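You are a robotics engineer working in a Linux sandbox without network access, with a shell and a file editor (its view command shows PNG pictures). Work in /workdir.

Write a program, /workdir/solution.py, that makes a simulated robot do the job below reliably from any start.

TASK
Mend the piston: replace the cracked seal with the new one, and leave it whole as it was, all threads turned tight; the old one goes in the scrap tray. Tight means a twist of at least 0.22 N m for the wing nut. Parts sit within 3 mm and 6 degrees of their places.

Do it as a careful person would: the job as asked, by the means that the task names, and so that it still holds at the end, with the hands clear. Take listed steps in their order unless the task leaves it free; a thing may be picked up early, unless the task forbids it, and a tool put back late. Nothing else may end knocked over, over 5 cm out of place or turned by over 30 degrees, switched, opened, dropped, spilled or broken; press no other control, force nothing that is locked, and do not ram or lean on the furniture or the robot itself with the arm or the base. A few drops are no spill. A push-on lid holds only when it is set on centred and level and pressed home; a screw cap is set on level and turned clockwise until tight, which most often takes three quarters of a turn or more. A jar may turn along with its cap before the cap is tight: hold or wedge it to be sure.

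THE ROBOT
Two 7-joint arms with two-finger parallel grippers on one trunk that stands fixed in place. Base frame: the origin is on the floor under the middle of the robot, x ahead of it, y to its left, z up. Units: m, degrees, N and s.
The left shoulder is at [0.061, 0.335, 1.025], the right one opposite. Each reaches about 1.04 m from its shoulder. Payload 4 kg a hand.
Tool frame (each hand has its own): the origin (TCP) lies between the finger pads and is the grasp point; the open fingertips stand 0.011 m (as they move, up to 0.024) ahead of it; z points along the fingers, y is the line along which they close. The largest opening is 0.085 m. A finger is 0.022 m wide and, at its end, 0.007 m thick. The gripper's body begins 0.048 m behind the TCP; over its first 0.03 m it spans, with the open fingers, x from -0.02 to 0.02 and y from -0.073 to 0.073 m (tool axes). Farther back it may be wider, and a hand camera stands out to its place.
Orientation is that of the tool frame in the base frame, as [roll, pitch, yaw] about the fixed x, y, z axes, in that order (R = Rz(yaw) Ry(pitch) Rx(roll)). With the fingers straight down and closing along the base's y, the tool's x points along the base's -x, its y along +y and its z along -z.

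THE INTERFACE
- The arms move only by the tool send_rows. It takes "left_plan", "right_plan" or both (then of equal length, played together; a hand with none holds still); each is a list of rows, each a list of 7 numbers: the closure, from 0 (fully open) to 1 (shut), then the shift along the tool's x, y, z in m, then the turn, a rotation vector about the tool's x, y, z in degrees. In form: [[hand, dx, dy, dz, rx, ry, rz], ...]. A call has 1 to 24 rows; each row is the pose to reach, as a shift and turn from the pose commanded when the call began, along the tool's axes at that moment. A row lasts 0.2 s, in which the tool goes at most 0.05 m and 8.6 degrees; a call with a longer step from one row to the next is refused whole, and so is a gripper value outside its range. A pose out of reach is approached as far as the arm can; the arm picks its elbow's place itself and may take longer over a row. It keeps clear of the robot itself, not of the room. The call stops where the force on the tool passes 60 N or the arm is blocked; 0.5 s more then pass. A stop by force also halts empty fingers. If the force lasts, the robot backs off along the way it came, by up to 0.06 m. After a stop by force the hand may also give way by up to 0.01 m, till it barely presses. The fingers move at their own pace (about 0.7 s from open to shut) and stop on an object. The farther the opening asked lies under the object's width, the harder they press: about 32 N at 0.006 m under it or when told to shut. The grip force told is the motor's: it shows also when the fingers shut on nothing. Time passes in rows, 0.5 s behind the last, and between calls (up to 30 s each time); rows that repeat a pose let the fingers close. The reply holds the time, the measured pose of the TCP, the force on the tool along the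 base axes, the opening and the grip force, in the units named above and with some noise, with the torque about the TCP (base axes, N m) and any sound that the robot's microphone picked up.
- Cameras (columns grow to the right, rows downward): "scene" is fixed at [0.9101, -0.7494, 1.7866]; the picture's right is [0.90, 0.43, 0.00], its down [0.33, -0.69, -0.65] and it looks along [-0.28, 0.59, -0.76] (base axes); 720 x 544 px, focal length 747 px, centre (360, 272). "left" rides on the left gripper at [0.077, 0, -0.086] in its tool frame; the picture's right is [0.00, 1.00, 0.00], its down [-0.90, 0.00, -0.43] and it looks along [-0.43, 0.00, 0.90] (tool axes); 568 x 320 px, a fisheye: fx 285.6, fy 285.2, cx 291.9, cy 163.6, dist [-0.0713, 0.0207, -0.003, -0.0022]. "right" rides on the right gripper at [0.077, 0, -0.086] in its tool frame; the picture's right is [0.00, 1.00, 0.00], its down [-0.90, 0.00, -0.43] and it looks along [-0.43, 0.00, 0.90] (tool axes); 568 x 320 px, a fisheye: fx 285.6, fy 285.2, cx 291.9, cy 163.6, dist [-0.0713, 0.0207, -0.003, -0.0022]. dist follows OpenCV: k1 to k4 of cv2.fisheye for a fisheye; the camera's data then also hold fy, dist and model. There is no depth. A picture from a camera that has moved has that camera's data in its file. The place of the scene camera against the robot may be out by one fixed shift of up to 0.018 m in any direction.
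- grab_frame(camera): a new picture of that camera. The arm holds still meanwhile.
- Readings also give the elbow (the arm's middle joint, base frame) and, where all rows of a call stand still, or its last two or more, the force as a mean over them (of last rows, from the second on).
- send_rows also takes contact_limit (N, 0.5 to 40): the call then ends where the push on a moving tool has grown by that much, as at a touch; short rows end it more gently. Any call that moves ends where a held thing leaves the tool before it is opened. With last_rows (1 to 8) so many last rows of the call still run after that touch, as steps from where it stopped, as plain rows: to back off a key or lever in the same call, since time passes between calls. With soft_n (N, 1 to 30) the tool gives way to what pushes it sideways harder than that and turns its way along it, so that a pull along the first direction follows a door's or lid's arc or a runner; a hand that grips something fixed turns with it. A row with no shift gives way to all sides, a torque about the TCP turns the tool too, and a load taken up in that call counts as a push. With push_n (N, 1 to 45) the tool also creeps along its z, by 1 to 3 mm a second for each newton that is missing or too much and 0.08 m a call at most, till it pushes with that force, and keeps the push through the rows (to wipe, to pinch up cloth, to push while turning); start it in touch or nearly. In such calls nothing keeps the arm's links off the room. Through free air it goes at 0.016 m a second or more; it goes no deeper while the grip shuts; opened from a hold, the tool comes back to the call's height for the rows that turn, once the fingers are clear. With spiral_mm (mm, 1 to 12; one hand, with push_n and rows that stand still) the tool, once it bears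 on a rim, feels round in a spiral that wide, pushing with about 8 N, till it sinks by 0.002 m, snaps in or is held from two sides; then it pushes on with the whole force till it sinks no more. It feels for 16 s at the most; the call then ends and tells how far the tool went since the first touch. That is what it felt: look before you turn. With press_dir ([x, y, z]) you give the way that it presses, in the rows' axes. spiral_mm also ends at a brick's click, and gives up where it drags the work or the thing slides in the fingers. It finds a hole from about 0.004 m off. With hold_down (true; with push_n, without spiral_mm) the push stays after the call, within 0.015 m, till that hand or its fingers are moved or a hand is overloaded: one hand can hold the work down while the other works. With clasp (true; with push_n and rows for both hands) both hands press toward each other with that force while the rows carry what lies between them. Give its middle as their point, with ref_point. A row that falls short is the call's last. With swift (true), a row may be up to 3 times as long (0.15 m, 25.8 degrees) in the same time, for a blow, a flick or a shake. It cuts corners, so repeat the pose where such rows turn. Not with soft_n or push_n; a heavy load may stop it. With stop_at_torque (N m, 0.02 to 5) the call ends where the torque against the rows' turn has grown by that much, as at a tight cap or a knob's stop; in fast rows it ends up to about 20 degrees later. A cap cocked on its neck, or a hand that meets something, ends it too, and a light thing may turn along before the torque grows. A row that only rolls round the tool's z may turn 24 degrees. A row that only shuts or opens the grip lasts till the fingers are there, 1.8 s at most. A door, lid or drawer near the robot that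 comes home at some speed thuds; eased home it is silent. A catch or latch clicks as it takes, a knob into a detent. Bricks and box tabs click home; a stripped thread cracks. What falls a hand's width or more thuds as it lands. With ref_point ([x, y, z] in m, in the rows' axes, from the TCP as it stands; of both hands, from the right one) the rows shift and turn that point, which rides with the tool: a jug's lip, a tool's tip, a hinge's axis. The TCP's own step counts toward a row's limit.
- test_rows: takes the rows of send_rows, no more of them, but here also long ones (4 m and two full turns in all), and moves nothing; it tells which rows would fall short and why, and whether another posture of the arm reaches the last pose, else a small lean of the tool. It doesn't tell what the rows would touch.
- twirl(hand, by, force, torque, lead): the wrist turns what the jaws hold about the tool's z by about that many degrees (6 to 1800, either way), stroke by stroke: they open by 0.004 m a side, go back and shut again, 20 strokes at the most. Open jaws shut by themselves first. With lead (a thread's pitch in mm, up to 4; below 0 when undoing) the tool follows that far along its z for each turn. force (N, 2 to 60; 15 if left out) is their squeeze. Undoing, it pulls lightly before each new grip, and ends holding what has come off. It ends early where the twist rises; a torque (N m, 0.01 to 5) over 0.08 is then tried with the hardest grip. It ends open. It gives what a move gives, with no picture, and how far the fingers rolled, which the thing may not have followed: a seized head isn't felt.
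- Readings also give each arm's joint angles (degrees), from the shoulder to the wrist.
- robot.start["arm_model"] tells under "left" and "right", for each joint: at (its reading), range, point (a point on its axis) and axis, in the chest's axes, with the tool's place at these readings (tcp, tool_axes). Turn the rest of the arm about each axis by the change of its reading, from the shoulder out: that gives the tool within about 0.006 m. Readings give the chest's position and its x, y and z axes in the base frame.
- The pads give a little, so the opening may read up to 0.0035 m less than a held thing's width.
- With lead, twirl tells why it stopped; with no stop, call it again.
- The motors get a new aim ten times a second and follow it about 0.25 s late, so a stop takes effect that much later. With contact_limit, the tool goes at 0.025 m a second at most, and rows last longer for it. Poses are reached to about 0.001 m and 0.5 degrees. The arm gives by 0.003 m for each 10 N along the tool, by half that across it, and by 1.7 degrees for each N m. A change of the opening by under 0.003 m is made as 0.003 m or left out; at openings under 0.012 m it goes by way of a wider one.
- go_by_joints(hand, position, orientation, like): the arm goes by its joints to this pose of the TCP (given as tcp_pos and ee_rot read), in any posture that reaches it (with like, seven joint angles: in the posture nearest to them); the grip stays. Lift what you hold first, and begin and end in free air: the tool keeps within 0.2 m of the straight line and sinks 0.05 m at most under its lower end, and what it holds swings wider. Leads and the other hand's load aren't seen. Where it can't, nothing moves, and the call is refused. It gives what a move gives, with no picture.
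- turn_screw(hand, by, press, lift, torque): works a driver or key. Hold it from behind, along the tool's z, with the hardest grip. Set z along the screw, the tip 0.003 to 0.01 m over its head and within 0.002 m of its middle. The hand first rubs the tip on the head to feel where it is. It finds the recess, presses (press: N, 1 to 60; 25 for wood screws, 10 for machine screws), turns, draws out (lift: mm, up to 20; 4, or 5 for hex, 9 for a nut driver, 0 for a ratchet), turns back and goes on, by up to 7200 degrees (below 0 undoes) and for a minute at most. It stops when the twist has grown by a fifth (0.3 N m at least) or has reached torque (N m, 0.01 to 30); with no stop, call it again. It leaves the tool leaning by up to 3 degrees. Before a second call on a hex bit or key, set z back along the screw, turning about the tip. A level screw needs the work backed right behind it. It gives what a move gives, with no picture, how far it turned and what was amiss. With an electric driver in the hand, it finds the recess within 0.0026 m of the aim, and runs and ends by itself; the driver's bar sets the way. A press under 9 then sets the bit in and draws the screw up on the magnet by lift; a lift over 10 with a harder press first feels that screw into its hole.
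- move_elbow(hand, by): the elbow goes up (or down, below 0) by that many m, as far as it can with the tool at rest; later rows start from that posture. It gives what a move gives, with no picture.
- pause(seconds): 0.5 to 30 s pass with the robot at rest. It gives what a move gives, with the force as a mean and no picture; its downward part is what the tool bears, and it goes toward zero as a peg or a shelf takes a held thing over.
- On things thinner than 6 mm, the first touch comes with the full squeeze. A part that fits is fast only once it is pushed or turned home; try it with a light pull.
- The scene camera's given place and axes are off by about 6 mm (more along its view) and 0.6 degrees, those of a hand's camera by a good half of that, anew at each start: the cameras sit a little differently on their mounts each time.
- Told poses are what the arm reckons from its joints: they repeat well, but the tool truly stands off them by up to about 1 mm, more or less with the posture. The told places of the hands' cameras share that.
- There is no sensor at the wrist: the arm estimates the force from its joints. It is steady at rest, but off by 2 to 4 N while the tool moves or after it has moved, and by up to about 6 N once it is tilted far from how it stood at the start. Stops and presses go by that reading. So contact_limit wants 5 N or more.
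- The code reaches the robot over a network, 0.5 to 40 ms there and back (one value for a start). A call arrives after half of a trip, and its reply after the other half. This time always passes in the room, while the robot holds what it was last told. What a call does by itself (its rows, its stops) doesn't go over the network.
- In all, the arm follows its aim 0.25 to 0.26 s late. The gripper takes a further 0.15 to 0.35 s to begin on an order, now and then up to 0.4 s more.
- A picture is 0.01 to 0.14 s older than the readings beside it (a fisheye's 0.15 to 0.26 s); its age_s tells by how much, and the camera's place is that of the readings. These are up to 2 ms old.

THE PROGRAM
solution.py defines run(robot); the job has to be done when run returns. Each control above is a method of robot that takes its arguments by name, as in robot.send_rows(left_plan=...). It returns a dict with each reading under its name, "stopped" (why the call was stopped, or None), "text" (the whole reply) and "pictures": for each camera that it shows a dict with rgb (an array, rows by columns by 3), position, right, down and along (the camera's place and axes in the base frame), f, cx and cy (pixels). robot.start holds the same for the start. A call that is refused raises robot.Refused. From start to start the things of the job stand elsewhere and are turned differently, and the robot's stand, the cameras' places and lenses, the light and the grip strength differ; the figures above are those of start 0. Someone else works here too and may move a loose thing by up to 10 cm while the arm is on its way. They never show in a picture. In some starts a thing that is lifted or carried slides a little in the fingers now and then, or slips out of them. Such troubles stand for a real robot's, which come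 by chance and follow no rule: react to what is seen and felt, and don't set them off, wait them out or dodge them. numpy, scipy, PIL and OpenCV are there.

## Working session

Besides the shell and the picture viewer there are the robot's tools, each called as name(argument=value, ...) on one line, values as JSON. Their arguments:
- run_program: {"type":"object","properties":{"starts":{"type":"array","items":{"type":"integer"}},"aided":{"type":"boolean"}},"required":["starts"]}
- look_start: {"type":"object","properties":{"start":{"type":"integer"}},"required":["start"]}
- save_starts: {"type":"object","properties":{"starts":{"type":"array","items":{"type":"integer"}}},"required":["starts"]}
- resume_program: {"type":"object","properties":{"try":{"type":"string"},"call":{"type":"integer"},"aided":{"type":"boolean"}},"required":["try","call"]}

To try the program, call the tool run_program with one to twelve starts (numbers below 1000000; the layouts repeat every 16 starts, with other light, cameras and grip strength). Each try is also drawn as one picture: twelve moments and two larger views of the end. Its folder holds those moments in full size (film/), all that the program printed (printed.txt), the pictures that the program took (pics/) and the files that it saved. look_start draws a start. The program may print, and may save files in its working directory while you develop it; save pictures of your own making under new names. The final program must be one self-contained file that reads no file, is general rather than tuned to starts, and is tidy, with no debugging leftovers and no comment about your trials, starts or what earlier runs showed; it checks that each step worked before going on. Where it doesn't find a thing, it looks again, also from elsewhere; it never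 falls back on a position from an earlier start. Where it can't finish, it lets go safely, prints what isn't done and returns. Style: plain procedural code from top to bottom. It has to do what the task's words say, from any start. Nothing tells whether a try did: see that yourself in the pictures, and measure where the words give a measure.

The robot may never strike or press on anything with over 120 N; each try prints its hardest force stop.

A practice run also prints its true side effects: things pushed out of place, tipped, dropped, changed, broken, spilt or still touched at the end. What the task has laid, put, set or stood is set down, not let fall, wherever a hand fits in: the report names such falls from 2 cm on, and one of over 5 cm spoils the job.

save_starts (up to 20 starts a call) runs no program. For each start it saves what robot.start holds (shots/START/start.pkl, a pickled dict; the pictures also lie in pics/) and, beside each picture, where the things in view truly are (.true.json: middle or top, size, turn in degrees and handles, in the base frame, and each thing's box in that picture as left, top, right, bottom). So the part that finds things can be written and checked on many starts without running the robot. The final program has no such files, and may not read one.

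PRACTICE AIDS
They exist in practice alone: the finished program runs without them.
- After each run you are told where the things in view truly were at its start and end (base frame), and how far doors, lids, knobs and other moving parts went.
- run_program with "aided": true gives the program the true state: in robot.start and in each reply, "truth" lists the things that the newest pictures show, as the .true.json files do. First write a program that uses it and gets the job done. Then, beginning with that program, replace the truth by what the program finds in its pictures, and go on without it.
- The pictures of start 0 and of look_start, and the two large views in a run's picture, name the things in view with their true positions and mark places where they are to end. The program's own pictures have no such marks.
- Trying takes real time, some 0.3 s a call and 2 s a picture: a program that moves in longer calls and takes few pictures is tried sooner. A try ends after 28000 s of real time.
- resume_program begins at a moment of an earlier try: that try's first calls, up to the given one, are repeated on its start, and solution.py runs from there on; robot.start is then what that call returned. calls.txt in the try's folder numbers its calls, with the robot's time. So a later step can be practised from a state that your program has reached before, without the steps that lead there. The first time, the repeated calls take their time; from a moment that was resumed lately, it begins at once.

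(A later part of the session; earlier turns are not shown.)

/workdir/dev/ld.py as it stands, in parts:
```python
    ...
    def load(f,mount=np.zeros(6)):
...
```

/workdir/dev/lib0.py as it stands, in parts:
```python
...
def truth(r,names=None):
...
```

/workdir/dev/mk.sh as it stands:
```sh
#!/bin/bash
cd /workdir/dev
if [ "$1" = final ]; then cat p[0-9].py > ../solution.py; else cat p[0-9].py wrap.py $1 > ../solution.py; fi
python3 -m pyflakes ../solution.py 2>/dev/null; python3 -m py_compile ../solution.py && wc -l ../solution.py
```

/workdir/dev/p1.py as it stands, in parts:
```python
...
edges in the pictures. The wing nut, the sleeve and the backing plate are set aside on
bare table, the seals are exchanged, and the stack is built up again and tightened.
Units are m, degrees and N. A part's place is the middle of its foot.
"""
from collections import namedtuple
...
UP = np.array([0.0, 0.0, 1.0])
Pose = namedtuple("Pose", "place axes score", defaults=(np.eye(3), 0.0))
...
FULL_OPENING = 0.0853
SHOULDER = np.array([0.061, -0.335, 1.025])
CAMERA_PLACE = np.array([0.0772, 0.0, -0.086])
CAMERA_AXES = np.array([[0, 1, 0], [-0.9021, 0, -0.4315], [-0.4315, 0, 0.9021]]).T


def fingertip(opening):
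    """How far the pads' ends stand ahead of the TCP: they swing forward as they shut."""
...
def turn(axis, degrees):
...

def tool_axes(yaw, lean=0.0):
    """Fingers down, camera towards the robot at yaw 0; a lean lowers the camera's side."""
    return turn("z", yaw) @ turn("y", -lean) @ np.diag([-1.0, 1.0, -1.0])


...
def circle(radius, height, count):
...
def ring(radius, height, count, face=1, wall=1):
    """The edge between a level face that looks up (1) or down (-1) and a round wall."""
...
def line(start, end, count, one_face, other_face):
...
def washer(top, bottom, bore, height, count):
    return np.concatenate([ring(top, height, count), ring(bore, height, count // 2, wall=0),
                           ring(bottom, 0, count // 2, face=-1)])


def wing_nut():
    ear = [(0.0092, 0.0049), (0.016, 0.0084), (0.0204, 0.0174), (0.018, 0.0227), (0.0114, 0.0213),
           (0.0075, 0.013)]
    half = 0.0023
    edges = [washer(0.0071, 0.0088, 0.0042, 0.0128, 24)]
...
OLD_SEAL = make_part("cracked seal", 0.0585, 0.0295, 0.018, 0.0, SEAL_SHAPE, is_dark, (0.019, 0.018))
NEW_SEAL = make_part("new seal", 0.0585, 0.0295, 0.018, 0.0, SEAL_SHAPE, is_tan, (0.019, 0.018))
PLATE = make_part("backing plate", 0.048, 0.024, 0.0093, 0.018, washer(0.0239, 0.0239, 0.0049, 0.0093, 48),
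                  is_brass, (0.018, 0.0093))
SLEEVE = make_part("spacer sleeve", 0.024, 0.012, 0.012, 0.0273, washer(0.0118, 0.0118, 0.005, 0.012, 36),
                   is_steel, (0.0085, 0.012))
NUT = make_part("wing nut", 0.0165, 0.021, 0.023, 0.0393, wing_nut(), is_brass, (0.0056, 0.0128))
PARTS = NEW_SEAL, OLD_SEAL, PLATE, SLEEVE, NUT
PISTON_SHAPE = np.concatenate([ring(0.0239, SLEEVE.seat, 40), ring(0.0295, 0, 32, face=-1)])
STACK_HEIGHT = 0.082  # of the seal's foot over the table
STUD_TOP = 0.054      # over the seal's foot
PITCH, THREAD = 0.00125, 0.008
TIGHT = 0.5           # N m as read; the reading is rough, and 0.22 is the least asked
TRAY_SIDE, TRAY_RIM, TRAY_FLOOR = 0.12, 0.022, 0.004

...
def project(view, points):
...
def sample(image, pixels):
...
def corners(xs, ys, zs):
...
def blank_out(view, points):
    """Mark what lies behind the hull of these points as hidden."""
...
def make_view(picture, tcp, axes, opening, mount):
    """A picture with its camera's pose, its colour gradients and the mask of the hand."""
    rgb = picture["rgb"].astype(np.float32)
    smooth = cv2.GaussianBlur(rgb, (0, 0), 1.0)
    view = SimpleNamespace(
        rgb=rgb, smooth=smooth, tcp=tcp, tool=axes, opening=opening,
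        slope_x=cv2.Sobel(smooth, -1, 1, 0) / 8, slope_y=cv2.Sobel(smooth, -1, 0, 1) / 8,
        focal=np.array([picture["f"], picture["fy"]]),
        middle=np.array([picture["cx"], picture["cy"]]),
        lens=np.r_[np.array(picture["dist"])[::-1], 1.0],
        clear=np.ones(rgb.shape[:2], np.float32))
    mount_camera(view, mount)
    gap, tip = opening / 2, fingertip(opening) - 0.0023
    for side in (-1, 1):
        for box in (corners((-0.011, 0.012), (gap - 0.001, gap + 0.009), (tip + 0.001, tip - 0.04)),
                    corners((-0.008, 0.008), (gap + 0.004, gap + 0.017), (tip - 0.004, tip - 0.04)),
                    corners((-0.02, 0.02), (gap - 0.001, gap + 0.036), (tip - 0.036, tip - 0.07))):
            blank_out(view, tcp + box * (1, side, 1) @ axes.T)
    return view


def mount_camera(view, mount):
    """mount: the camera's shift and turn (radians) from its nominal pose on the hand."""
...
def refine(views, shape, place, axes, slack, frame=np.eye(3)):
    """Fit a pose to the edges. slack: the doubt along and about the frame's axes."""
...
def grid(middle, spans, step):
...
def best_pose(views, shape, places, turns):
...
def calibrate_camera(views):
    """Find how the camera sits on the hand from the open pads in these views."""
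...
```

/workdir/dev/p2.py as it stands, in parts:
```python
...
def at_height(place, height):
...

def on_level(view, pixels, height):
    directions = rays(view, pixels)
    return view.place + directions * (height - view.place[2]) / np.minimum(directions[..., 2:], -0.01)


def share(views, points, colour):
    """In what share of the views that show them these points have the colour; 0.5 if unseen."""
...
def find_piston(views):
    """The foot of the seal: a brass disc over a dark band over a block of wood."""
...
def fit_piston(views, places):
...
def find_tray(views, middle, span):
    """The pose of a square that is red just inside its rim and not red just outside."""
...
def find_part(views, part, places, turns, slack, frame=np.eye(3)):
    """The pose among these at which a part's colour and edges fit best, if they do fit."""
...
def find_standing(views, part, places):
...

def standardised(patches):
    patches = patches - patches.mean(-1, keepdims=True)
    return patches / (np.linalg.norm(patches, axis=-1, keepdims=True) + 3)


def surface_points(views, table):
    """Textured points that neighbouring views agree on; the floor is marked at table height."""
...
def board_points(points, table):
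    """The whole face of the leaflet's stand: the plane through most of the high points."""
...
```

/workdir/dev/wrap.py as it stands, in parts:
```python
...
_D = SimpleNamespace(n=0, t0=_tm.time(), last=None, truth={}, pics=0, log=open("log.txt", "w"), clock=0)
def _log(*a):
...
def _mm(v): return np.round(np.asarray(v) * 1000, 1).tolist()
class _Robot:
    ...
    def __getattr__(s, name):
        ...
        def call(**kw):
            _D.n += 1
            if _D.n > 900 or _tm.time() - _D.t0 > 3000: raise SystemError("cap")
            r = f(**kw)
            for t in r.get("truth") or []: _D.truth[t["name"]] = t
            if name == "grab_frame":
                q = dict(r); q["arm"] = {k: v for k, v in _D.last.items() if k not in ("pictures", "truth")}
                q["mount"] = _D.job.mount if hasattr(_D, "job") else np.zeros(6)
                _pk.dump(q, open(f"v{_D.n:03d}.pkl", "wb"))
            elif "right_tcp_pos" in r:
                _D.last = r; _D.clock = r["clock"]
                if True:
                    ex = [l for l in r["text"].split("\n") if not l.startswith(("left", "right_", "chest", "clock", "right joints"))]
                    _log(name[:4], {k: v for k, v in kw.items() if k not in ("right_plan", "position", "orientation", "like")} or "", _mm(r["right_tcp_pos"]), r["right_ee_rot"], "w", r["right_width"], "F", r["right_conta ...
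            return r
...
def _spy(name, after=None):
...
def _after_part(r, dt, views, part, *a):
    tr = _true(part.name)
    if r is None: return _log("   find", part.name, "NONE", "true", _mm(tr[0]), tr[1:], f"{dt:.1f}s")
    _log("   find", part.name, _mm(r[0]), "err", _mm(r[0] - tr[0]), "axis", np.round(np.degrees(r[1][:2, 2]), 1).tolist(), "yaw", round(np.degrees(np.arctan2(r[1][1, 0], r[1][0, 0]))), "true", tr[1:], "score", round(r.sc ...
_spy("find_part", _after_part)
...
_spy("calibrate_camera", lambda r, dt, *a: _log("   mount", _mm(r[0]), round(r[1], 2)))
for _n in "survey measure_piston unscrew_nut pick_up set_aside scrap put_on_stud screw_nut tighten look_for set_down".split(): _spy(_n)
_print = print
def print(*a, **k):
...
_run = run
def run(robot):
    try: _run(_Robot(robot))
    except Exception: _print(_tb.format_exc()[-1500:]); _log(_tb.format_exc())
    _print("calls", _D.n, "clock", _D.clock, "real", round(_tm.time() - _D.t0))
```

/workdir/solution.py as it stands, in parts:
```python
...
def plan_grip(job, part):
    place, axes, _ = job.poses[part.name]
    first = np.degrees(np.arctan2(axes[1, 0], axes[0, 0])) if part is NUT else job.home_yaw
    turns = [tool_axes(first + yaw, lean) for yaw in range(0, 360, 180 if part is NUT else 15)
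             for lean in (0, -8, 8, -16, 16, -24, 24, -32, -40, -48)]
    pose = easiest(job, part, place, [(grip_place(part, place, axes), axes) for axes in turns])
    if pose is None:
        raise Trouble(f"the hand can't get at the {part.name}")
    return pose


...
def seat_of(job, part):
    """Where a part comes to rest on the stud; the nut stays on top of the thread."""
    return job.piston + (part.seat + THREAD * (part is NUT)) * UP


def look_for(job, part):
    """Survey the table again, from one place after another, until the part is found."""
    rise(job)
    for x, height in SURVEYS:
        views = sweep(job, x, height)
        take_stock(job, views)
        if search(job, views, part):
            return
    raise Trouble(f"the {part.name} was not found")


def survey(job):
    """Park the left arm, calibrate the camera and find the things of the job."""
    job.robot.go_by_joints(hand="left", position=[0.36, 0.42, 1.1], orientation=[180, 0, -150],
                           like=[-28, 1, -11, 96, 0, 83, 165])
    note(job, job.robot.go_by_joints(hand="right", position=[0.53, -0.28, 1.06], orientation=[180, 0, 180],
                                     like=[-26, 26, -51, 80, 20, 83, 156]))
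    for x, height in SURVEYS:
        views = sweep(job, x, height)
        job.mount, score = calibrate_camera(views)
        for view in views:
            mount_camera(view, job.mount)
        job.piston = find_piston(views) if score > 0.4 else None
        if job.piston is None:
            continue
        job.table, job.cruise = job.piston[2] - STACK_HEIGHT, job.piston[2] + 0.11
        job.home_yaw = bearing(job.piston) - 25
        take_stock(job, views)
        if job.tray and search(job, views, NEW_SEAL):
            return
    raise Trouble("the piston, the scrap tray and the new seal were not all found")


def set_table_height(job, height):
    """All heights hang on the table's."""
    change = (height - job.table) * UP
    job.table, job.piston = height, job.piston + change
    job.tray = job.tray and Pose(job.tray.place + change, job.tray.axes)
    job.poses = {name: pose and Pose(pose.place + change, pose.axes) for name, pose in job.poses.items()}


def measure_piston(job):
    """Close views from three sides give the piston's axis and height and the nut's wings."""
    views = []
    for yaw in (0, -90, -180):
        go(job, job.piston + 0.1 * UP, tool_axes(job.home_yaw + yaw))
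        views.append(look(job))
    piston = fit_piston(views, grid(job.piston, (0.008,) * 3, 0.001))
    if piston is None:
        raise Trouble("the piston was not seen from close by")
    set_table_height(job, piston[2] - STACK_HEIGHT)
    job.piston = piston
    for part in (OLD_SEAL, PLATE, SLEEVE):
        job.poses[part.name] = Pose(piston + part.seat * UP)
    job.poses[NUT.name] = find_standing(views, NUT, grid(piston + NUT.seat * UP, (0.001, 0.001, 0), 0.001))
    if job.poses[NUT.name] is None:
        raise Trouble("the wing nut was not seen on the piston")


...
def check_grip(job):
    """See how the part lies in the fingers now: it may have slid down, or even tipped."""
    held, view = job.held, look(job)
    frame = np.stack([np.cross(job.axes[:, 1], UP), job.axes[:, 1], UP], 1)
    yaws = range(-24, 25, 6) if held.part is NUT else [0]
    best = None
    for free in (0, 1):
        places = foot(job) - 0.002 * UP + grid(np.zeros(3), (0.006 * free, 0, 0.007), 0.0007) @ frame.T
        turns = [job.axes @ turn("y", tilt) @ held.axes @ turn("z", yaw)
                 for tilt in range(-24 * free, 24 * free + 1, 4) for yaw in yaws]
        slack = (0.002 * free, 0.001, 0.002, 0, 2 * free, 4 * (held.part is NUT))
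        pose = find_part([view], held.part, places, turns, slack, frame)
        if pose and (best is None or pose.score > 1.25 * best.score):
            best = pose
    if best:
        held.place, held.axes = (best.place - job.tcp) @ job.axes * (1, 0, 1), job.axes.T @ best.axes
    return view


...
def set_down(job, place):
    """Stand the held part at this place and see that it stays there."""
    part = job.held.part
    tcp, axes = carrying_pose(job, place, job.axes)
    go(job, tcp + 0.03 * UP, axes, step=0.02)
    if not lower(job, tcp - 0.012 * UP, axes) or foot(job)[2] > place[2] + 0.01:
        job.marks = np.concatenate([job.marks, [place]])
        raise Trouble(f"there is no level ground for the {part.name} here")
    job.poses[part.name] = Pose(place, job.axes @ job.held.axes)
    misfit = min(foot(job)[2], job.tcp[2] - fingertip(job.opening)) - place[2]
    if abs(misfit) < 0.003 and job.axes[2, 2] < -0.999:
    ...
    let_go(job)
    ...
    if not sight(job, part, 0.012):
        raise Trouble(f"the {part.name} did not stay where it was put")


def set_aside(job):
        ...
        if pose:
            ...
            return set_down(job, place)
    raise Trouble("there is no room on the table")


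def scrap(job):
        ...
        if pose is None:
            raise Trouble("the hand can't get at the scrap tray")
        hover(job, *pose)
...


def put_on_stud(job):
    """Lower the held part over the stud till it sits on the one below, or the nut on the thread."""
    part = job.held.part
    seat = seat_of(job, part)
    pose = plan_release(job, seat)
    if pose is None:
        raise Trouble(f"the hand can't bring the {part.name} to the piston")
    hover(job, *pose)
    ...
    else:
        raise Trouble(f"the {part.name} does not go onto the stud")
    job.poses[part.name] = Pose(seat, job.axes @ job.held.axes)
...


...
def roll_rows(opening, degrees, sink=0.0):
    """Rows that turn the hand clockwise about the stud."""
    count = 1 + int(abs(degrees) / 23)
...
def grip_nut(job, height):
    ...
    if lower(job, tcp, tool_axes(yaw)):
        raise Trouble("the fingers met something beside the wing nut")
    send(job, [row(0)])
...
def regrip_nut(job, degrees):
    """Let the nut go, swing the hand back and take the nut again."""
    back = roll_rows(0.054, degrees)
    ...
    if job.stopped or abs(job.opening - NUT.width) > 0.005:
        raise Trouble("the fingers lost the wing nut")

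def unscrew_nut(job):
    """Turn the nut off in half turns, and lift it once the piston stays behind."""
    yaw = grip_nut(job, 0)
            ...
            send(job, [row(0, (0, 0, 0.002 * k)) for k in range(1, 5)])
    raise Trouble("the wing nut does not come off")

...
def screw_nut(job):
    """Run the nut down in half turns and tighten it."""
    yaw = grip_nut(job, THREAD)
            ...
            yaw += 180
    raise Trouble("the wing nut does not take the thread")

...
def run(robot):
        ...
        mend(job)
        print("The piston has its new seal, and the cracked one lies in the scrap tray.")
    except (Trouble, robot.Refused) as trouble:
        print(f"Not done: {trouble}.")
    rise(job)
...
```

```bash
cd /workdir/dev; python3 - <<'E'
def sub(s,a,b):
    assert s.count(a)==1,(a,s.count(a)); return s.replace(a,b)
s=open('p1.py').read()
s=sub(s,'''bare table, the seals are exchanged, and the stack is built up again and tightened.
''','''bare table, the seals are exchanged, and the stack is built up again and tightened.
A part that has been moved or has slipped away is looked for, stood up and taken again.
''')
s=sub(s,'''CAMERA_AXES = np.array([[0, 1, 0], [-0.9021, 0, -0.4315], [-0.4315, 0, 0.9021]]).T
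''','''CAMERA_AXES = np.array([[0, 1, 0], [-0.9021, 0, -0.4315], [-0.4315, 0, 0.9021]]).T
STATIONS = ((0.53, 1.06, 10), (0.5, 1.04, -8))  # x, z and lean of the sweeps over the table
LEANS = (0, -8, 8, -16, 16, -24, 24, -32, -40, -48)
''')
s=sub(s,'''def tool_axes(yaw, lean=0.0):''','''def heading(vector):
    return np.degrees(np.arctan2(vector[1], vector[0]))


def tilt_of(vector):
    return np.degrees(np.arccos(np.clip(vector[2], -1, 1)))


def tool_axes(yaw, lean=0.0):''')
s=sub(s,'''    return np.concatenate([ring(top, height, count), ring(bore, height, count // 2, wall=0),
                           ring(bottom, 0, count // 2, face=-1)])
''','''    return np.concatenate([ring(top, height, count), ring(bore, height, count // 2, wall=0),
                           ring(bottom, 0, count // 2, face=-1), ring(bore, 0, count // 3, face=-1, wall=0)])


def rectangle(x, y, height):
    ends = np.array([(x, y, height), (-x, y, height), (-x, -y, height), (x, -y, height)])
    return np.concatenate([line(ends[k - 1], ends[k], 10, UP, UP) for k in range(4)])
''')
s=sub(s,'''STACK_HEIGHT = 0.082  # of the seal's foot over the table
STUD_TOP = 0.054      # over the seal's foot
PITCH, THREAD = 0.00125, 0.008
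TIGHT = 0.5           # N m as read; the reading is rough, and 0.22 is the least asked
''','''BLOCK_SHAPE = rectangle(0.041, 0.031, -0.037)
STACK_HEIGHT = 0.082     # of the seal's foot over the table
STUD_TOP = 0.054         # over the seal's foot
PITCH, THREAD = 0.00125, 0.008
ODD_TURN = 101           # from taking the thread to tight, the nut turns this far beyond six turns
WING_LAG = 26            # the hand leads the nut by this much when its pads bear on the wings
TIGHT, FIRM = 0.4, 0.85  # N m; the reading is rough, so the least lies well over the 0.22 asked
''')
s=sub(s,'''    """A picture with its camera's pose, its colour gradients and the mask of the hand."""''','''    """A picture with its camera's pose, its colour gradients and a mask of the hand and of glare."""''')
s=sub(s,'''        clear=np.ones(rgb.shape[:2], np.float32))''','''        clear=np.float32(cv2.erode(smooth.min(-1), np.ones((7, 7))) < 240))''')
open('p1.py','w').write(s)

s=open('p2.py').read()
s=sub(s,'''def standardised(patches):''','''def find_fallen(views, part, spot, span):
    """The pose of a part that lies in any way with its middle within span of this spot."""
    middle = part.height / 2 * UP
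    shape = part.shape - np.array([middle, 0 * UP, 0 * UP, 0 * UP])
    places = grid(spot, (span, span, 0.01), 0.002)
    rests = [("x", 0), ("x", 116), ("x", 97), ("y", 49), ("x", 180)] if part is NUT else [
        ("x", tilt) for tilt in (0, 90, 15, 30, 50, 70)]
    best = Pose(spot)
    for axis, tilt in rests:
        turns = [turn("z", yaw) @ turn(axis, tilt) for yaw in range(0, 360, 12 if tilt or part is NUT else 360)]
        place, axes, score = refine(views, shape, *best_pose(views, shape[::2], places, turns),
                                    (0.002,) * 3 + (5,) * 3)
        place = place - axes @ middle
        if score > best.score and share(views, place + part.face @ axes.T, part.colour).mean() > 0.6:
            best = Pose(place, axes, score)
    if tilt_of(best.axes[:, 2]) < 7:
        best = best._replace(axes=turn("z", heading(best.axes[:, 0])))
    return best if best.score > 0.28 else None


def new_spots(views, first_views, places, radius):
    """Up to three of these places at which the views show edges that the first ones did not."""
    total = seen = 0
    for pair in zip(views, first_views):
        now, before = [np.hypot(view.slope_x, view.slope_y).max(-1) for view in pair]
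        view = pair[0]
        new = (now > 1.5 * cv2.dilate(before, np.ones((5, 5))) + 4) * view.clear
        pixels = project(view, places)
        clear = sample(view.clear, pixels)
        total, seen = total + clear * sample(cv2.GaussianBlur(new, (0, 0), 600 * radius), pixels), seen + clear
    merit, spots = total / np.maximum(seen, 3), []
    while len(spots) < 3 and merit.max() > 0.06:
        spots.append(places[merit.argmax()])
        merit[distance(places, spots[-1]) < 0.07] = 0
    return spots


def standardised(patches):''')
s=sub(s,'''def on_level(view, pixels, height):''','''def distance(places, place):
    """Measured on the level."""
    return np.linalg.norm((places - place)[..., :2], axis=-1)


def on_level(view, pixels, height):''')
open('p2.py','w').write(s)
E
cat > p3.py <<'E'


# ---------------------------------------------------------------- moving

class Trouble(Exception):
    """A step did not work out."""


def note(job, reply):
    job.tcp = np.array(reply["right_tcp_pos"])
    job.axes = Rotation.from_euler("xyz", reply["right_ee_rot"], degrees=True).as_matrix()
    job.opening = reply["right_width"]
    job.twist = reply["right_moment"][2]
    job.stopped = reply["stopped"]


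def row(opening, shift=(0, 0, 0), rotation=(0, 0, 0)):
    return [float(v) for v in (np.clip(1 - opening / FULL_OPENING, 0, 1), *shift, *rotation)]


def send(job, rows, **options):
    note(job, job.robot.send_rows(right_plan=rows, **options))
    job.asked = FULL_OPENING * (1 - rows[-1][0])
    if job.held and job.opening < job.held.width - 0.008:
        name, job.held = job.held.part.name, None
        raise Trouble(f"the {name} has slipped out of the fingers")


def bearing(place):
    return heading(place - SHOULDER)


def yaw_of(tcp, axes):
    """The tool's yaw, counted within the one turn that the wrist has at this place."""
    lowest = bearing(tcp) - 342.5
    return (heading(axes[:, 1]) - 90 - lowest) % 360 + lowest


def angle_between(axes, other):
    return np.degrees(Rotation.from_matrix(axes.T @ other).magnitude())


def move(job, tcp, axes=None, opening=None, step=0.04, **options):
    """Go in a straight line. Returns whether the hand got there without a stop."""
    axes = job.axes if axes is None else axes
    opening = job.asked if opening is None else opening
    for _ in range(5):
        spin = yaw_of(tcp, axes) - yaw_of(job.tcp, job.axes)
        tilt = Rotation.from_matrix(job.axes.T @ turn("z", -spin) @ axes).as_rotvec()
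        shift = job.axes.T @ (tcp - job.tcp)
        count = 1 + int(max(np.linalg.norm(shift) / step,
                            (abs(spin) + np.degrees(np.linalg.norm(tilt))) / 8))
        rows = []
        for done in np.arange(1, min(count, 21) + 1) / count:
            rotation = (Rotation.from_matrix(job.axes.T @ turn("z", done * spin) @ job.axes)
                        * Rotation.from_rotvec(done * tilt))
            rows.append(row(opening, done * shift, rotation.as_rotvec(degrees=True)))
        send(job, rows, **options)
        if job.stopped:
            return False
        if count <= 21:
            break
    return np.linalg.norm(tcp - job.tcp) < 0.003 and angle_between(job.axes, axes) < 3


def go(job, tcp, axes=None, opening=None, step=0.03):
    """Move through free air; the arm may need a second go after it has pressed on something."""
    for _ in range(2):
        if move(job, tcp, axes, opening, step):
            return
        if job.stopped:
            break
    raise Trouble(f"the hand did not get to its place ({job.stopped or 'out of reach'})")


def rise(job):
    if job.tcp[2] < job.cruise - 0.002:
        go(job, at_height(job.tcp, job.cruise), step=0.02)


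def hover(job, tcp, axes, opening=None):
    """Cross over the piston's top to above a pose."""
    rise(job)
    go(job, at_height(tcp, max(tcp[2], job.cruise)), axes, opening)


def approach(job, tcp, axes, opening=None):
    """Come to a pose from above, unless the hand is close to it."""
    if distance(tcp, job.tcp) > 0.015 or angle_between(job.axes, axes) > 20:
        hover(job, tcp, axes, opening)
    go(job, tcp, axes, opening)


def lower(job, tcp, axes=None):
    """Go down gently. Returns whether the hand touched something on the way."""
    return not move(job, tcp, axes, step=0.004, contact_limit=6)


def go_home(job):
    """Bring the arm clear of the work and into its usual posture."""
    rise(job)
    note(job, job.robot.go_by_joints(hand="right", position=[0.53, -0.28, 1.06], orientation=[180, 0, 180],
                                     like=[-26, 26, -51, 80, 20, 83, 156]))


def look(job):
    note(job, job.robot.pause(seconds=0.5))
    picture = job.robot.grab_frame(camera="right")["pictures"]["right"]
    return make_view(picture, job.tcp, job.axes, job.opening, job.mount)


# ---------------------------------------------------------------- choosing poses

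def hand_spheres(opening):
    """The hand as spheres (x, y, z, radius) in the tool frame; the first six are the fingers."""
    gap, tip = opening / 2, fingertip(opening)
    pairs = [(0, gap + 0.003, tip - 0.008, 0.011), (0, gap + 0.008, tip - 0.026, 0.015),
             (0, gap + 0.012, tip - 0.05, 0.022), (0, 0.05, -0.065, 0.026)]
    return np.array([(x, side * y, z, radius) for x, y, z, radius in pairs for side in (-1, 1)] + [
        (0, 0, -0.075, 0.035), (0, 0, -0.12, 0.048), (0, 0, -0.17, 0.05), (0, 0, -0.23, 0.055),
        (0, 0, -0.3, 0.07), (0.082, 0, -0.098, 0.03), (0.05, 0, -0.125, 0.03), (-0.04, 0, -0.12, 0.03)])


def outlines(job, part):
    """Points round the piston's body with its stud, and round each part but this one."""
    body = ((0.012, -0.03), (0.025, -0.012), (0.025, 0), (0.004, 0.015), (0.004, 0.035), (0.004, STUD_TOP))
    rings = [job.piston + np.concatenate([circle(radius, height, 16) for radius, height in body])]
    for other in PARTS:
        pose = job.poses.get(other.name)
        if other is not part and pose:
            rings.append(pose.place + np.concatenate([circle(other.radius, z, 16) for z in (0, other.height)]))
    return rings


def obstacles(job, part, place):
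    """Points on all that the hand must keep clear of while it handles this part here."""
    block = job.piston + BLOCK_SHAPE[:, 0] @ job.block_axes.T
    points = np.concatenate([job.board, block, block - 0.018 * UP, block - 0.036 * UP, *outlines(job, part),
                             job.tray.place + rectangle(TRAY_SIDE / 2, TRAY_SIDE / 2, TRAY_RIM)[:, 0]
                             @ job.tray.axes.T])
    return points[(points[:, 2] > place[2] + 0.003) & (distance(points, place) > 0.008)]


def easiest(job, part, place, choices, width=None):
    """Of these (tcp, axes), the one in reach with the most room and the least lean and turn."""
    around = cKDTree(obstacles(job, part, place))
    spheres = hand_spheres((width or part.width) + 0.014)
    best, lowest = None, np.inf
    for tcp, axes in choices:
        yaw = yaw_of(tcp, axes)
        wrists = np.array([tcp, at_height(tcp, job.cruise)]) - 0.31 * axes[:, 2]
        if np.linalg.norm(wrists - SHOULDER, axis=1).max() > 0.722 or not -315 < yaw - bearing(tcp) < -5:
            continue
        middles = tcp + spheres[:, :3] @ axes.T
        room = min((around.query(middles)[0] - spheres[:, 3]).min(),
                   (middles[6:, 2] - spheres[6:, 3]).min() - job.table)
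        cost = (-130 * min(room, 0.015) + tilt_of(-axes[:, 2]) / (10 if axes[2, 0] < 0 else 16)
                + abs(yaw - yaw_of(job.tcp, job.axes)) / 250)
        if room > 0 and cost < lowest:
            best, lowest = (tcp, axes), cost
    return best


def grip_pose(place, axes, width):
    """The tool pose with which the pads' lowest corner stands 1 mm over this place's level."""
    slope = axes[2, 0]
    lead = np.clip(0.018 * slope, -0.006, 0.006)
    end = place + (0.001 + 0.011 * abs(slope) - lead * slope) * UP + lead * axes[:, 0]
    return end - fingertip(width) * axes[:, 2], axes


def plan_grip(job, part):
    """A grip on an upright part: across the nut's hub, or across any other's rim."""
    place, axes, _ = job.poses[part.name]
    first, step, over = (heading(axes[:, 0]), 180, 0.002) if part is NUT else (job.home_yaw, 15, 0)
    return easiest(job, part, place, [grip_pose(place + over * UP, tool_axes(first + yaw, lean), part.width)
                                      for yaw in range(0, 360, step) for lean in LEANS])


def carrying_pose(job, place, axes):
    """The tool pose near these axes that stands the held part upright with its foot at place."""
    axis = axes @ job.held.axes[:, 2]
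    axes = Rotation.from_rotvec(np.cross(axis, UP)).as_matrix() @ axes
    return place - axes @ job.held.place, axes


def plan_release(job, place, yaws=range(0, 360, 15)):
    return easiest(job, job.held.part, place,
                   [carrying_pose(job, place, turn("z", yaw) @ job.axes) for yaw in yaws])


def free_places(job):
    """Bare places on the table near the piston, the best first."""
    places = grid(at_height(job.piston, job.table), (0.2, 0.2, 0), 0.01)
    taken = np.concatenate([job.marks, obstacles(job, job.held.part, places[0])])
    room = cKDTree(taken[:, :2]).query(places[:, :2])[0]
    away = distance(places, job.piston)
    order = np.argsort(0.2 * away - np.minimum(room, 0.07))
    return [places[k] for k in order if room[k] > 0.04 and away[k] < 0.2]
E
cat > p4.py <<'E'


# ---------------------------------------------------------------- looking around

def sweep(job, x, height, lean):
    views = []
    for y in (-0.28, -0.21, -0.14, -0.07, 0.0):
        go(job, np.array([x, y, height]), tool_axes(0, lean), FULL_OPENING)
        views.append(look(job))
    return views


def search(job, views, part):
    """Look for a part standing anywhere on the table, away from the others."""
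    places = grid(at_height(job.piston, job.table), (0.36, 0.36, 0), 0.0025)
    for points in outlines(job, part):
        places = places[distance(places, points.mean(0)) > 0.03]
    return find_standing(views, part, places)


def survey(job):
    """Park the left arm, calibrate the camera and find the things of the job."""
    job.robot.go_by_joints(hand="left", position=[0.36, 0.42, 1.1], orientation=[180, 0, -150],
                           like=[-28, 1, -11, 96, 0, 83, 165])
    go_home(job)
    sweeps = [sweep(job, *station) for station in STATIONS]
    job.first_views = sum(sweeps, [])
    job.mount, score = calibrate_camera(job.first_views)
    for view in job.first_views:
        mount_camera(view, job.mount)
    for views in sweeps:
        job.piston = find_piston(views) if score > 0.4 else None
        if job.piston is None:
            continue
        job.table, job.cruise = job.piston[2] - STACK_HEIGHT, job.piston[2] + 0.11
        job.home_yaw = bearing(job.piston) - 25
        job.marks = surface_points(views, job.table)
        job.board = board_points(job.marks[distance(job.marks, job.piston) > 0.06], job.table)
        job.tray = find_tray(views, at_height(job.piston, job.table), 0.45)
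        job.poses[NEW_SEAL.name] = search(job, views, NEW_SEAL)
        if job.tray and job.poses[NEW_SEAL.name]:
            return
    raise Trouble("the piston, the scrap tray and the new seal were not all found")


def set_table_height(job, height):
    """All heights hang on the table's."""
    change = (height - job.table) * UP
    job.table, job.piston = height, job.piston + change
    job.tray = Pose(job.tray.place + change, job.tray.axes)
    job.poses = {name: pose and Pose(pose.place + change, pose.axes) for name, pose in job.poses.items()}


def measure_piston(job):
    """Look at the built-up piston from three sides. Returns how high the nut is over its seat."""
    views = []
    for yaw in (0, -90, -180):
        go(job, job.piston + 0.1 * UP, tool_axes(job.home_yaw + yaw), FULL_OPENING)
        views.append(look(job))
    piston = fit_piston(views, grid(job.piston, (0.008,) * 3, 0.001))
    if piston is None:
        raise Trouble("the piston was not seen from close by")
    set_table_height(job, piston[2] - STACK_HEIGHT)
    job.piston = piston
    turns = [turn("z", yaw) for yaw in range(0, 180, 4)]
    job.block_axes = best_pose(views, BLOCK_SHAPE, piston[None], turns)[1]
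    places = grid(piston + (NUT.seat + THREAD / 2) * UP, (0.001, 0.001, THREAD / 2 + 0.001), 0.001)
    job.poses[NUT.name] = find_part(views, NUT, places, turns, (0.001, 0.001, 0.002, 0, 0, 5))
    if job.poses[NUT.name] is None:
        raise Trouble("the wing nut was not seen on the piston")
    return job.poses[NUT.name].place[2] - piston[2] - NUT.seat


def seat_of(job, part):
    """Where a part comes to rest on the stud; the nut stays on top of the thread."""
    return job.piston + (part.seat + THREAD * (part is NUT)) * UP


def examine(job, part, spot, spans=(0.008,)):
    """Look at a spot from three sides, and note the pose of the part if it lies there."""
    inward = heading(job.piston - spot) if distance(spot, job.piston) > 0.012 else job.home_yaw - 90
    leans = [turn("z", bearing(spot)) @ turn("y", -lean) @ turn("z", -bearing(spot)) for lean in (0, 20, 40)]
    views = []
    for side in (-75, 0, 75):
        turns = [lean @ tool_axes(inward + side + yaw) for lean in leans for yaw in (0, -25, 25)]
        pose = easiest(job, part, spot, [(spot - gap * axes[:, 2], axes)
                                         for gap in (0.08, 0.12, 0.16, 0.2) for axes in turns], 0.06)
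        if pose:
            approach(job, *pose, 0.074)
            views.append(look(job))
    job.poses[part.name] = None
    for span in spans if views else ():
        job.poses[part.name] = job.poses[part.name] or find_fallen(views, part, spot, span)
    return job.poses[part.name]


def look_for(job, part):
    """Sweep the table again, and examine what is new on it and then the top of the piston."""
    go_home(job)
    views = sum((sweep(job, *station) for station in STATIONS), [])
    middle = at_height(job.piston, job.table)
    job.tray = find_tray(views, middle, 0.45) or job.tray
    for view in views:
        for points in outlines(job, part):
            blank_out(view, points + 0.2 * (points - points.mean(0)))
    for spot in new_spots(views, job.first_views, grid(middle + 0.025 * UP, (0.36, 0.36, 0.02), 0.005),
                          part.radius):
        if examine(job, part, spot):
            return
    if examine(job, part, seat_of(job, part) + part.height / 2 * UP, (0.004, 0.024)):
        return
    pose = search(job, views, part)
    if not (pose and examine(job, part, pose.place + part.height / 2 * UP)):
        raise Trouble(f"the {part.name} was not found")


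def is_upright(pose):
    return pose.axes[2, 2] > 0.999


def confirm(job, part, span):
    """Whether the part stands within span of where it was noted; its pose is noted anew."""
    place = job.poses[part.name].place
    pose = job.poses[part.name] = (find_standing([look(job)], part, grid(place, (span, span, 0), 0.001))
                                   or examine(job, part, place + part.height / 2 * UP))
    return pose and is_upright(pose) and np.linalg.norm(pose.place - place) < span + 0.002


# ---------------------------------------------------------------- taking and putting

def note_hold(job, part):
    """The part has gone from its noted pose into the fingers."""
    place, axes, _ = job.poses.pop(part.name)
    job.held = SimpleNamespace(part=part, width=job.opening, axes=job.axes.T @ axes,
                               place=(place - job.tcp) @ job.axes * (1, 0, 1))


def foot(job):
    return job.tcp + job.axes @ job.held.place


def take(job, part, tcp, axes, width):
    """Come down on a part that is this wide between the pads, grip it and lift it."""
    approach(job, tcp + 0.055 * UP, axes, width + 0.014)
    if not lower(job, tcp, axes) or job.tcp[2] < tcp[2] + 0.003:
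        send(job, [row(0)])
    if abs(job.opening - width) > 0.004:
        job.poses[part.name] = None
        raise Trouble(f"the fingers did not get hold of the {part.name}")
    note_hold(job, part)
    go(job, job.tcp + 0.012 * UP, step=0.004)
    rise(job)


def let_go(job):
    width, job.held = job.held.width, None
    send(job, [row(width + 0.012)])
    go(job, job.tcp + 0.055 * UP, step=0.02)


def lay_down(job, turns):
    """Lower the held part on bare table with one of these tool axes. Returns where its middle is."""
    part, width = job.held.part, job.held.width
    points = job.held.place + part.shape[:, 0] @ job.held.axes.T
    middle = job.held.place + part.height / 2 * job.held.axes[:, 2]
    points = np.concatenate([points, corners((-0.011, 0.011), (0,), (fingertip(width),))])
    for place in free_places(job):
        choices = [(at_height(place - axes @ middle, job.table - (points @ axes[2]).min()), axes) for axes in turns]
        pose = easiest(job, part, place, choices, width)
        if pose:
            tcp, axes = pose
            approach(job, tcp + 0.03 * UP, axes)
            lower(job, tcp - 0.012 * UP, axes)
            let_go(job)
            return place + 0.009 * UP
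    raise Trouble("there is no room on the table")


def set_right(job, part):
    """Move a part that lies over or is hemmed in onto bare table.

    A hand that slants over its top swings it upright on the way. Where there is no room
    for that, the part is laid down as it is, but turned so that there will be.
    """
    place, axes, _ = job.poses[part.name]
    points = place + part.shape[:, 0] @ axes.T
    middle = place + part.height / 2 * axes[:, 2]
    under = at_height(middle, max(points[:, 2].min(), middle[2] - 0.012, job.table))
    tilt = tilt_of(axes[:, 2])
    way = heading(axes[:, 2] if 7 < tilt < 173 else axes[:, 1])
    slant = np.clip(tilt - 42, 0, 58)
    ways = (way, way + 180) if part is not NUT and tilt > 80 else (way,)
    for yaws, leans in ((ways, [-slant]), ((way, way + 180), LEANS), ((way + 90, way - 90), LEANS)):
        width = np.ptp(points @ tool_axes(yaws[0])[:, 1])
        pose = easiest(job, part, under, [grip_pose(under, tool_axes(yaw, lean), width)
                                          for yaw in yaws for lean in leans], width)
        if pose:
            break
    else:
        raise Trouble(f"the hand can't get at the {part.name}")
    take(job, part, *pose, width)
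    if yaws is ways:
        turns = [tool_axes(yaw, min(tilt - slant, 42)) for yaw in range(0, 360, 15)]
    else:
        turns = [turn("z", job.home_yaw - 90 - way + yaw) @ job.axes for yaw in range(-30, 31, 15)]
    examine(job, part, lay_down(job, turns))


def pick_up(job, part):
    """Find the part if need be, set it right if need be, and take it upright."""
    for _ in range(6):
        if not job.poses.get(part.name):
            look_for(job, part)
        pose = is_upright(job.poses[part.name]) and plan_grip(job, part)
        if not pose:
            set_right(job, part)
            continue
        approach(job, pose[0] + 0.055 * UP, pose[1], part.width + 0.014)
        pose = confirm(job, part, 0.012) and plan_grip(job, part)
        if pose:
            return take(job, part, *pose, part.width)
    raise Trouble(f"the {part.name} could not be taken upright")


def check_grip(job):
    """See how the part lies in the fingers now: it may have slid down, or even tipped."""
    held, view = job.held, look(job)
    frame = np.stack([np.cross(job.axes[:, 1], UP), job.axes[:, 1], UP], 1)
    yaws = range(-24, 25, 6) if held.part is NUT else [0]
    best = None
    for free in (0, 1):
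        places = foot(job) - 0.002 * UP + grid(np.zeros(3), (0.006 * free, 0, 0.007), 0.0007) @ frame.T
        turns = [job.axes @ turn("y", tilt) @ held.axes @ turn("z", yaw)
                 for tilt in range(-24 * free, 24 * free + 1, 4) for yaw in yaws]
        slack = (0.002 * free, 0.001, 0.002, 0, 2 * free, 4 * (held.part is NUT))
        pose = find_part([view], held.part, places, turns, slack, frame)
        if pose and (best is None or pose.score > 1.25 * best.score):
            best = pose
    if best:
        held.place, held.axes = (best.place - job.tcp) @ job.axes * (1, 0, 1), job.axes.T @ best.axes
    return view


def release(job, place, span):
    """Let the part go where it stands, and see that it stays there."""
    part = job.held.part
    job.poses[part.name] = Pose(place, turn("z", heading(job.axes @ job.held.axes[:, 0])))
    let_go(job)
    if not confirm(job, part, span):
        raise Trouble(f"the {part.name} did not stay where it was put")


def set_down(job, place):
    """Stand the held part at this place; the touch also tells the table's height."""
    tcp, axes = carrying_pose(job, place, job.axes)
    go(job, tcp + 0.03 * UP, axes, step=0.02)
    if not lower(job, tcp - 0.012 * UP, axes) or foot(job)[2] > place[2] + 0.01:
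        job.marks = np.concatenate([job.marks, [place]])
        raise Trouble(f"there is no level ground for the {job.held.part.name} here")
    over_table = place[2] - job.table
    misfit = min(foot(job)[2], job.tcp[2] - fingertip(job.opening)) - place[2]
    if abs(misfit) < 0.003 and job.axes[2, 2] < -0.999:
        job.touches.append(job.table + misfit)
        set_table_height(job, np.median(job.touches))
    release(job, at_height(place, job.table + over_table), 0.012)


def set_aside(job):
    for place in free_places(job):
        pose = plan_release(job, place)
        if pose:
            hover(job, *pose)
            check_grip(job)
            return set_down(job, place)
    raise Trouble("there is no room on the table")


def scrap(job):
    """Stand the held part in the middle of the tray, wherever that is now."""
    for _ in range(4):
        planned = job.tray.place
        pose = plan_release(job, planned + TRAY_FLOOR * UP)
        if pose is None:
            raise Trouble("the hand can't get at the scrap tray")
        hover(job, *pose)
        view = check_grip(job)
        blank_out(view, foot(job) + np.concatenate([circle(0.033, z, 12) for z in (0, 0.02)]))
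        tray = find_tray([view], planned, 0.14)
        if tray and distance(tray.place, planned) < 0.015:
            job.tray = tray
            return set_down(job, tray.place + TRAY_FLOOR * UP)
        job.tray = tray or find_tray(sweep(job, *STATIONS[1]), planned, 0.3) or job.tray
    raise Trouble("the scrap tray was not found")


def put_on_stud(job):
    """Lower the held part over the stud till it sits on the one below, or the nut on the thread.

    The nut is set on so turned that its wings will stand as before once it is tight.
    """
    part = job.held.part
    seat = seat_of(job, part)
    yaw = job.wings + ODD_TURN - heading(job.axes @ job.held.axes[:, 0])
    pose = part is NUT and plan_release(job, seat, (yaw, yaw + 180)) or plan_release(job, seat)
    if pose is None:
        raise Trouble(f"the hand can't bring the {part.name} to the piston")
    hover(job, *pose)
    for _ in range(3):
        check_grip(job)
        tcp, axes = carrying_pose(job, seat, job.axes)
        go(job, tcp + (job.piston[2] + STUD_TOP + 0.008 - seat[2]) * UP, axes, step=0.01)
        lower(job, tcp - 0.012 * UP, axes)
        if foot(job)[2] > seat[2] + 0.0025:
            check_grip(job)
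        if foot(job)[2] > seat[2] + 0.0025:
            send(job, [row(job.asked)] * 3, push_n=8, spiral_mm=4, press_dir=list(job.axes.T @ -UP))
            lower(job, at_height(job.tcp, tcp[2] - 0.012))
        if foot(job)[2] < seat[2] + 0.0025:
            return release(job, seat, 0.003)
        rise(job)
    raise Trouble(f"the {part.name} does not go onto the stud")


def carry(job, part, put):
    if not job.held:
        pick_up(job, part)
    put(job)


# ---------------------------------------------------------------- the wing nut

def roll_rows(opening, degrees, sink=0.0):
    """Rows that turn the hand clockwise about the stud."""
    count = 1 + int(abs(degrees) / 23)
    return [row(opening, (0, 0, sink * k / count), (0, 0, degrees * k / count)) for k in range(1, count + 1)]


def grip_nut(job, height):
    """Take the nut across its hub, with its foot at this height over its seat. Returns the yaw."""
    yaw = job.home_yaw - (job.home_yaw - heading(job.poses[NUT.name].axes[:, 0])) % 180
    tcp, axes = grip_pose(job.piston + (NUT.seat + height + 0.002) * UP, tool_axes(yaw), NUT.width)
    approach(job, tcp + 0.03 * UP, axes, 0.054)
    if lower(job, tcp, axes):
        raise Trouble("the fingers met something beside the wing nut")
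    send(job, [row(0)])
    return yaw


def regrip_nut(job, degrees):
    """Let the nut go, swing the hand back and take the nut again."""
    back = roll_rows(0.054, degrees)
    send(job, [row(0.054)] + back + back[-1:] + [row(0, rotation=(0, 0, degrees))])
    if job.stopped or abs(job.opening - NUT.width) > 0.005:
        raise Trouble("the fingers lost the wing nut")


def unscrew_nut(job):
    """Turn the nut off in half turns, and lift it once the piston stays behind."""
    height = np.clip(measure_piston(job), 0, THREAD)
    if job.wings is None:
        job.wings = heading(job.poses[NUT.name].axes[:, 0])
        job.poses.update({part.name: Pose(seat_of(job, part)) for part in (OLD_SEAL, PLATE, SLEEVE)})
    degrees = job.home_yaw - grip_nut(job, height)
    for _ in range(24):
        send(job, roll_rows(0, -degrees, -PITCH * degrees / 360 * (height < THREAD)))
        height += PITCH * degrees / 360
        if height > THREAD + 0.0004:
            send(job, [row(0, (0, 0, -0.002 * k)) for k in range(1, 5)])
            piston = fit_piston([look(job)], grid(job.piston + 0.003 * UP, (0.001, 0.001, 0.007), 0.001))
            if piston is not None and piston[2] < job.piston[2] + 0.003:
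                job.poses[NUT.name] = Pose(seat_of(job, NUT) + 0.008 * UP, turn("z", job.home_yaw))
                job.screwed = False
                return note_hold(job, NUT)
            send(job, [row(0, (0, 0, 0.002 * k)) for k in range(1, 5)])
        degrees = 180
        regrip_nut(job, degrees)
    raise Trouble("the wing nut does not come off")


def tighten(job, zero):
    """Turn on in small steps till the nut is tight and its wings stand as before.

    zero is what the twist reads on a loose nut. Returns False if the nut is still loose.
    """
    twists = [0.0]
    for step in range(24):
        send(job, roll_rows(0, 4) * 4)
        twists.append(job.twist - zero)
        twist = np.mean(twists[-2:])
        to_go = (yaw_of(job.tcp, job.axes) + WING_LAG - job.wings + 90) % 180 - 90
        if twist > FIRM or twist > TIGHT and to_go < 2:
            return True
        if step > 5 and np.mean(twists[-4:]) < 0.1:
            break
    return twist > TIGHT


def screw_nut(job):
    """Run the nut down in half turns and tighten it."""
    yaw = grip_nut(job, THREAD)
    job.screwed = True
    end, sunk, idle = job.home_yaw - 180, 0.0, [job.twist]
    for _ in range(22):
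        sink = min(PITCH * (yaw - end) / 360, THREAD - sunk)
        send(job, roll_rows(0, yaw - end, sink), stop_at_torque=0.3)
        sunk += sink
        if not job.stopped:
            idle.append(job.twist)
        elif tighten(job, np.median(idle[-6:])):
            return clear_hand(job)
        yaw = yaw_of(job.tcp, job.axes)
        if yaw < end + 20:
            regrip_nut(job, -180)
            yaw += 180
    raise Trouble("the wing nut does not take the thread")


def fasten_nut(job):
    """Put the nut on and screw it tight; after a failed go it is first taken off again."""
    if job.screwed:
        unscrew_nut(job)
    carry(job, NUT, put_on_stud)
    screw_nut(job)
    if abs(measure_piston(job)) > 0.002:
        raise Trouble("the wing nut is tight but not on its seat")


# ---------------------------------------------------------------- the job

def check_scrap(job):
    """See that the cracked seal still lies in the tray, and put it back if not."""
    pose = job.poses.get(OLD_SEAL.name)
    if pose:
        approach(job, at_height(pose.place, job.cruise), tool_axes(job.home_yaw), FULL_OPENING)
    if not (pose and confirm(job, OLD_SEAL, 0.012)):
        look_for(job, OLD_SEAL)
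    if distance(job.poses[OLD_SEAL.name].place, job.tray.place) > 0.03:
        carry(job, OLD_SEAL, scrap)


def clear_hand(job):
    """Put down what the hand holds, or open it where it is, and rise clear of the work."""
    if job.held:
        rise(job)
        if job.held.axes[2, 2] < -0.6:
            return set_aside(job)
        part = job.held.part
        examine(job, part, lay_down(job, [turn("z", yaw) @ job.axes for yaw in range(0, 360, 15)]))
    elif job.asked == 0:
        send(job, [row(max(job.opening + 0.012, 0.054))])
    rise(job)


def persist(job, step, *arguments):
    """Do a step; after a mishap, clear the hand and begin it again. Returns whether it is done."""
    for attempt in range(6):
        try:
            if attempt:
                clear_hand(job)
            step(job, *arguments)
            return True
        except (Trouble, job.robot.Refused) as trouble:
            print(f"Mishap: {trouble}.")
    return False


STEPS = (
    ("find the things", survey),
    ("unscrew the wing nut", unscrew_nut),
    ("set the wing nut aside", carry, NUT, set_aside),
    ("set the spacer sleeve aside", carry, SLEEVE, set_aside),
    ("set the backing plate aside", carry, PLATE, set_aside),
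    ("put the cracked seal in the scrap tray", carry, OLD_SEAL, scrap),
    ("put the new seal on", carry, NEW_SEAL, put_on_stud),
    ("put the backing plate on", carry, PLATE, put_on_stud),
    ("put the spacer sleeve on", carry, SLEEVE, put_on_stud),
    ("screw the wing nut tight", fasten_nut),
    ("see that the cracked seal is still in the tray", check_scrap))


def run(robot):
    job = SimpleNamespace(robot=robot, mount=np.zeros(6), asked=FULL_OPENING, cruise=0.0, held=None,
                          poses={}, touches=[], wings=None, screwed=True)
    note(job, robot.start)
    for k, (_, *step) in enumerate(STEPS):
        if not persist(job, *step):
            print("Not done:", "; ".join(name for name, *_ in STEPS[k:]) + ".")
            break
    else:
        print("The piston has its new seal, and the cracked one lies in the scrap tray.")
    persist(job, clear_hand)
    persist(job, go_home)
E
python3 - <<'E'
s=open('/workdir/dev/wrap.py').read()
s=s.replace('''for _n in "survey measure_piston unscrew_nut pick_up set_aside scrap put_on_stud screw_nut tighten look_for set_down".split(): _spy(_n)''',
'''_spy("find_fallen", _after_part)
_spy("new_spots", lambda r, dt, *a: _log("   spots", _mm(r)))
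_spy("measure_piston", lambda r, dt, job: _log("   nut height", _mm(r)))
for _n in "survey unscrew_nut pick_up set_aside scrap put_on_stud screw_nut tighten look_for set_down set_right lay_down examine check_scrap".split(): _spy(_n)
def _dump(job, tag):
    d = {k: v for k, v in vars(job).items() if k not in ("robot", "first_views", "held")}
    d["poses"] = {k: p and tuple(p) for k, p in job.poses.items()}; d["tray"] = tuple(job.tray)
    d["held"] = job.held and dict(vars(job.held), part=job.held.part.name)
    _pk.dump(d, open(f"job{_D.n:03d}_{tag}.pkl", "wb"))
_persist = persist
def persist(job, step, *a):
    if hasattr(job, "tray"): _dump(job, "_".join([step.__name__] + [getattr(x, "name", None) or x.__name__ for x in a]).replace(" ", ""))
    return _persist(job, step, *a)
def _load(robot, folder, call):
    import glob
    d = _pk.load(open(glob.glob(f"/workdir/runs/{folder}/job{call:03d}_*.pkl")[0], "rb"))
    job = SimpleNamespace(**d); job.robot = robot; _D.job = job
    job.poses = {k: p and Pose(*p) for k, p in job.poses.items()}; job.tray = Pose(*job.tray)
    if job.held: job.held = SimpleNamespace(**dict(job.held, part=[p for p in PARTS if p.name == job.held["part"]][0]))
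    job.first_views = []
    for f in sorted(glob.glob(f"/workdir/runs/{folder}/v*.pkl"))[:10]:
        r = _pk.load(open(f, "rb")); a = r["arm"]
        job.first_views.append(make_view(r["pictures"]["right"], np.array(a["right_tcp_pos"]), Rotation.from_euler("xyz", a["right_ee_rot"], degrees=True).as_matrix(), a["right_width"], job.mount))
    note(job, robot.start)
    return job''')
s=s.replace('''"axis", np.round(np.degrees(r[1][:2, 2]), 1).tolist(),''','''"tilt", round(tilt_of(r[1][:, 2])),''')
s=s.replace('''"err", _mm(r[0] - tr[0]),''','''"err", _mm(r[0] + part.height / 2 * r[1][:, 2] - np.array(_D.truth[part.name]["centre"] if part.name in _D.truth else [np.nan] * 3)),''')
s=s.replace('''"j7", r["right_joint angles"][6]''','''"j567", r["right_joint angles"][4:]''')
s=s.replace("_D.n > 900 or _tm.time() - _D.t0 > 3000","_D.n > 1200 or _tm.time() - _D.t0 > 3600")
s=s.replace("    try: _run(_Robot(robot))","    try: globals().get('_test', _run)(_Robot(robot))")
open('/workdir/dev/wrap.py','w').write(s)
E
./mk.sh
```

```text
1275 ../solution.py
```

```bash
cd /workdir/dev; cat > ed.py <<'E'
def edit(path, *pairs):
    s=open(path).read()
    for a,b in pairs:
        assert s.count(a)==1,(a,s.count(a)); s=s.replace(a,b)
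    open(path,'w').write(s)
E
python3 - <<'E'
from ed import edit
edit('p2.py',("    places = grid(spot, (span, span, 0.01), 0.002)\n","    places = grid(spot, (span, span, max(span, 0.01)), max(span / 8, 0.002))\n"))
edit('p4.py',
("            blank_out(view, points + 0.2 * (points - points.mean(0)))\n","            blank_out(view, (points[:, None] + corners(*[(-0.005, 0.005)] * 3)).reshape(-1, 3))\n"),
('''    """Lower the held part on bare table with one of these tool axes. Returns where its middle is."""''','''    """Lower the held part onto bare table with one of these tool axes, and let it settle."""'''),
('''            let_go(job)
            return place + 0.009 * UP
''','''            return let_go(job)
'''),
('''    examine(job, part, lay_down(job, turns))
''','''    lay_down(job, turns)
'''),
('''        tray = find_tray([view], planned, 0.14)
        if tray and distance(tray.place, planned) < 0.015:
            job.tray = tray
            return set_down(job, tray.place + TRAY_FLOOR * UP)
        job.tray = tray or find_tray(sweep(job, *STATIONS[1]), planned, 0.3) or job.tray
    raise Trouble("the scrap tray was not found")
''','''        tray = find_tray([view], planned, 0.14)
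        if tray is None:
            break
        job.tray = tray
        if distance(tray.place, planned) < 0.015:
            return set_down(job, tray.place + TRAY_FLOOR * UP)
    raise Trouble("the scrap tray is no longer where it was")
'''),
('''        rise(job)
        if job.held.axes[2, 2] < -0.6:
            return set_aside(job)
        part = job.held.part
        examine(job, part, lay_down(job, [turn("z", yaw) @ job.axes for yaw in range(0, 360, 15)]))
    elif job.asked == 0:
        send(job, [row(max(job.opening + 0.012, 0.054))])
    rise(job)
''','''        lay_down(job, [turn("z", yaw) @ job.axes for yaw in range(0, 360, 15)])
    elif job.asked == 0 and job.opening > 0.003:
        send(job, [row(job.opening + 0.012)])
    rise(job)
'''),
('''    persist(job, clear_hand)
    persist(job, go_home)
''','''    if not persist(job, clear_hand) and job.held:
        lower(job, at_height(job.tcp, job.table))
        let_go(job)
    persist(job, go_home)
'''))
E
./mk.sh
```

```text
1273 ../solution.py
```

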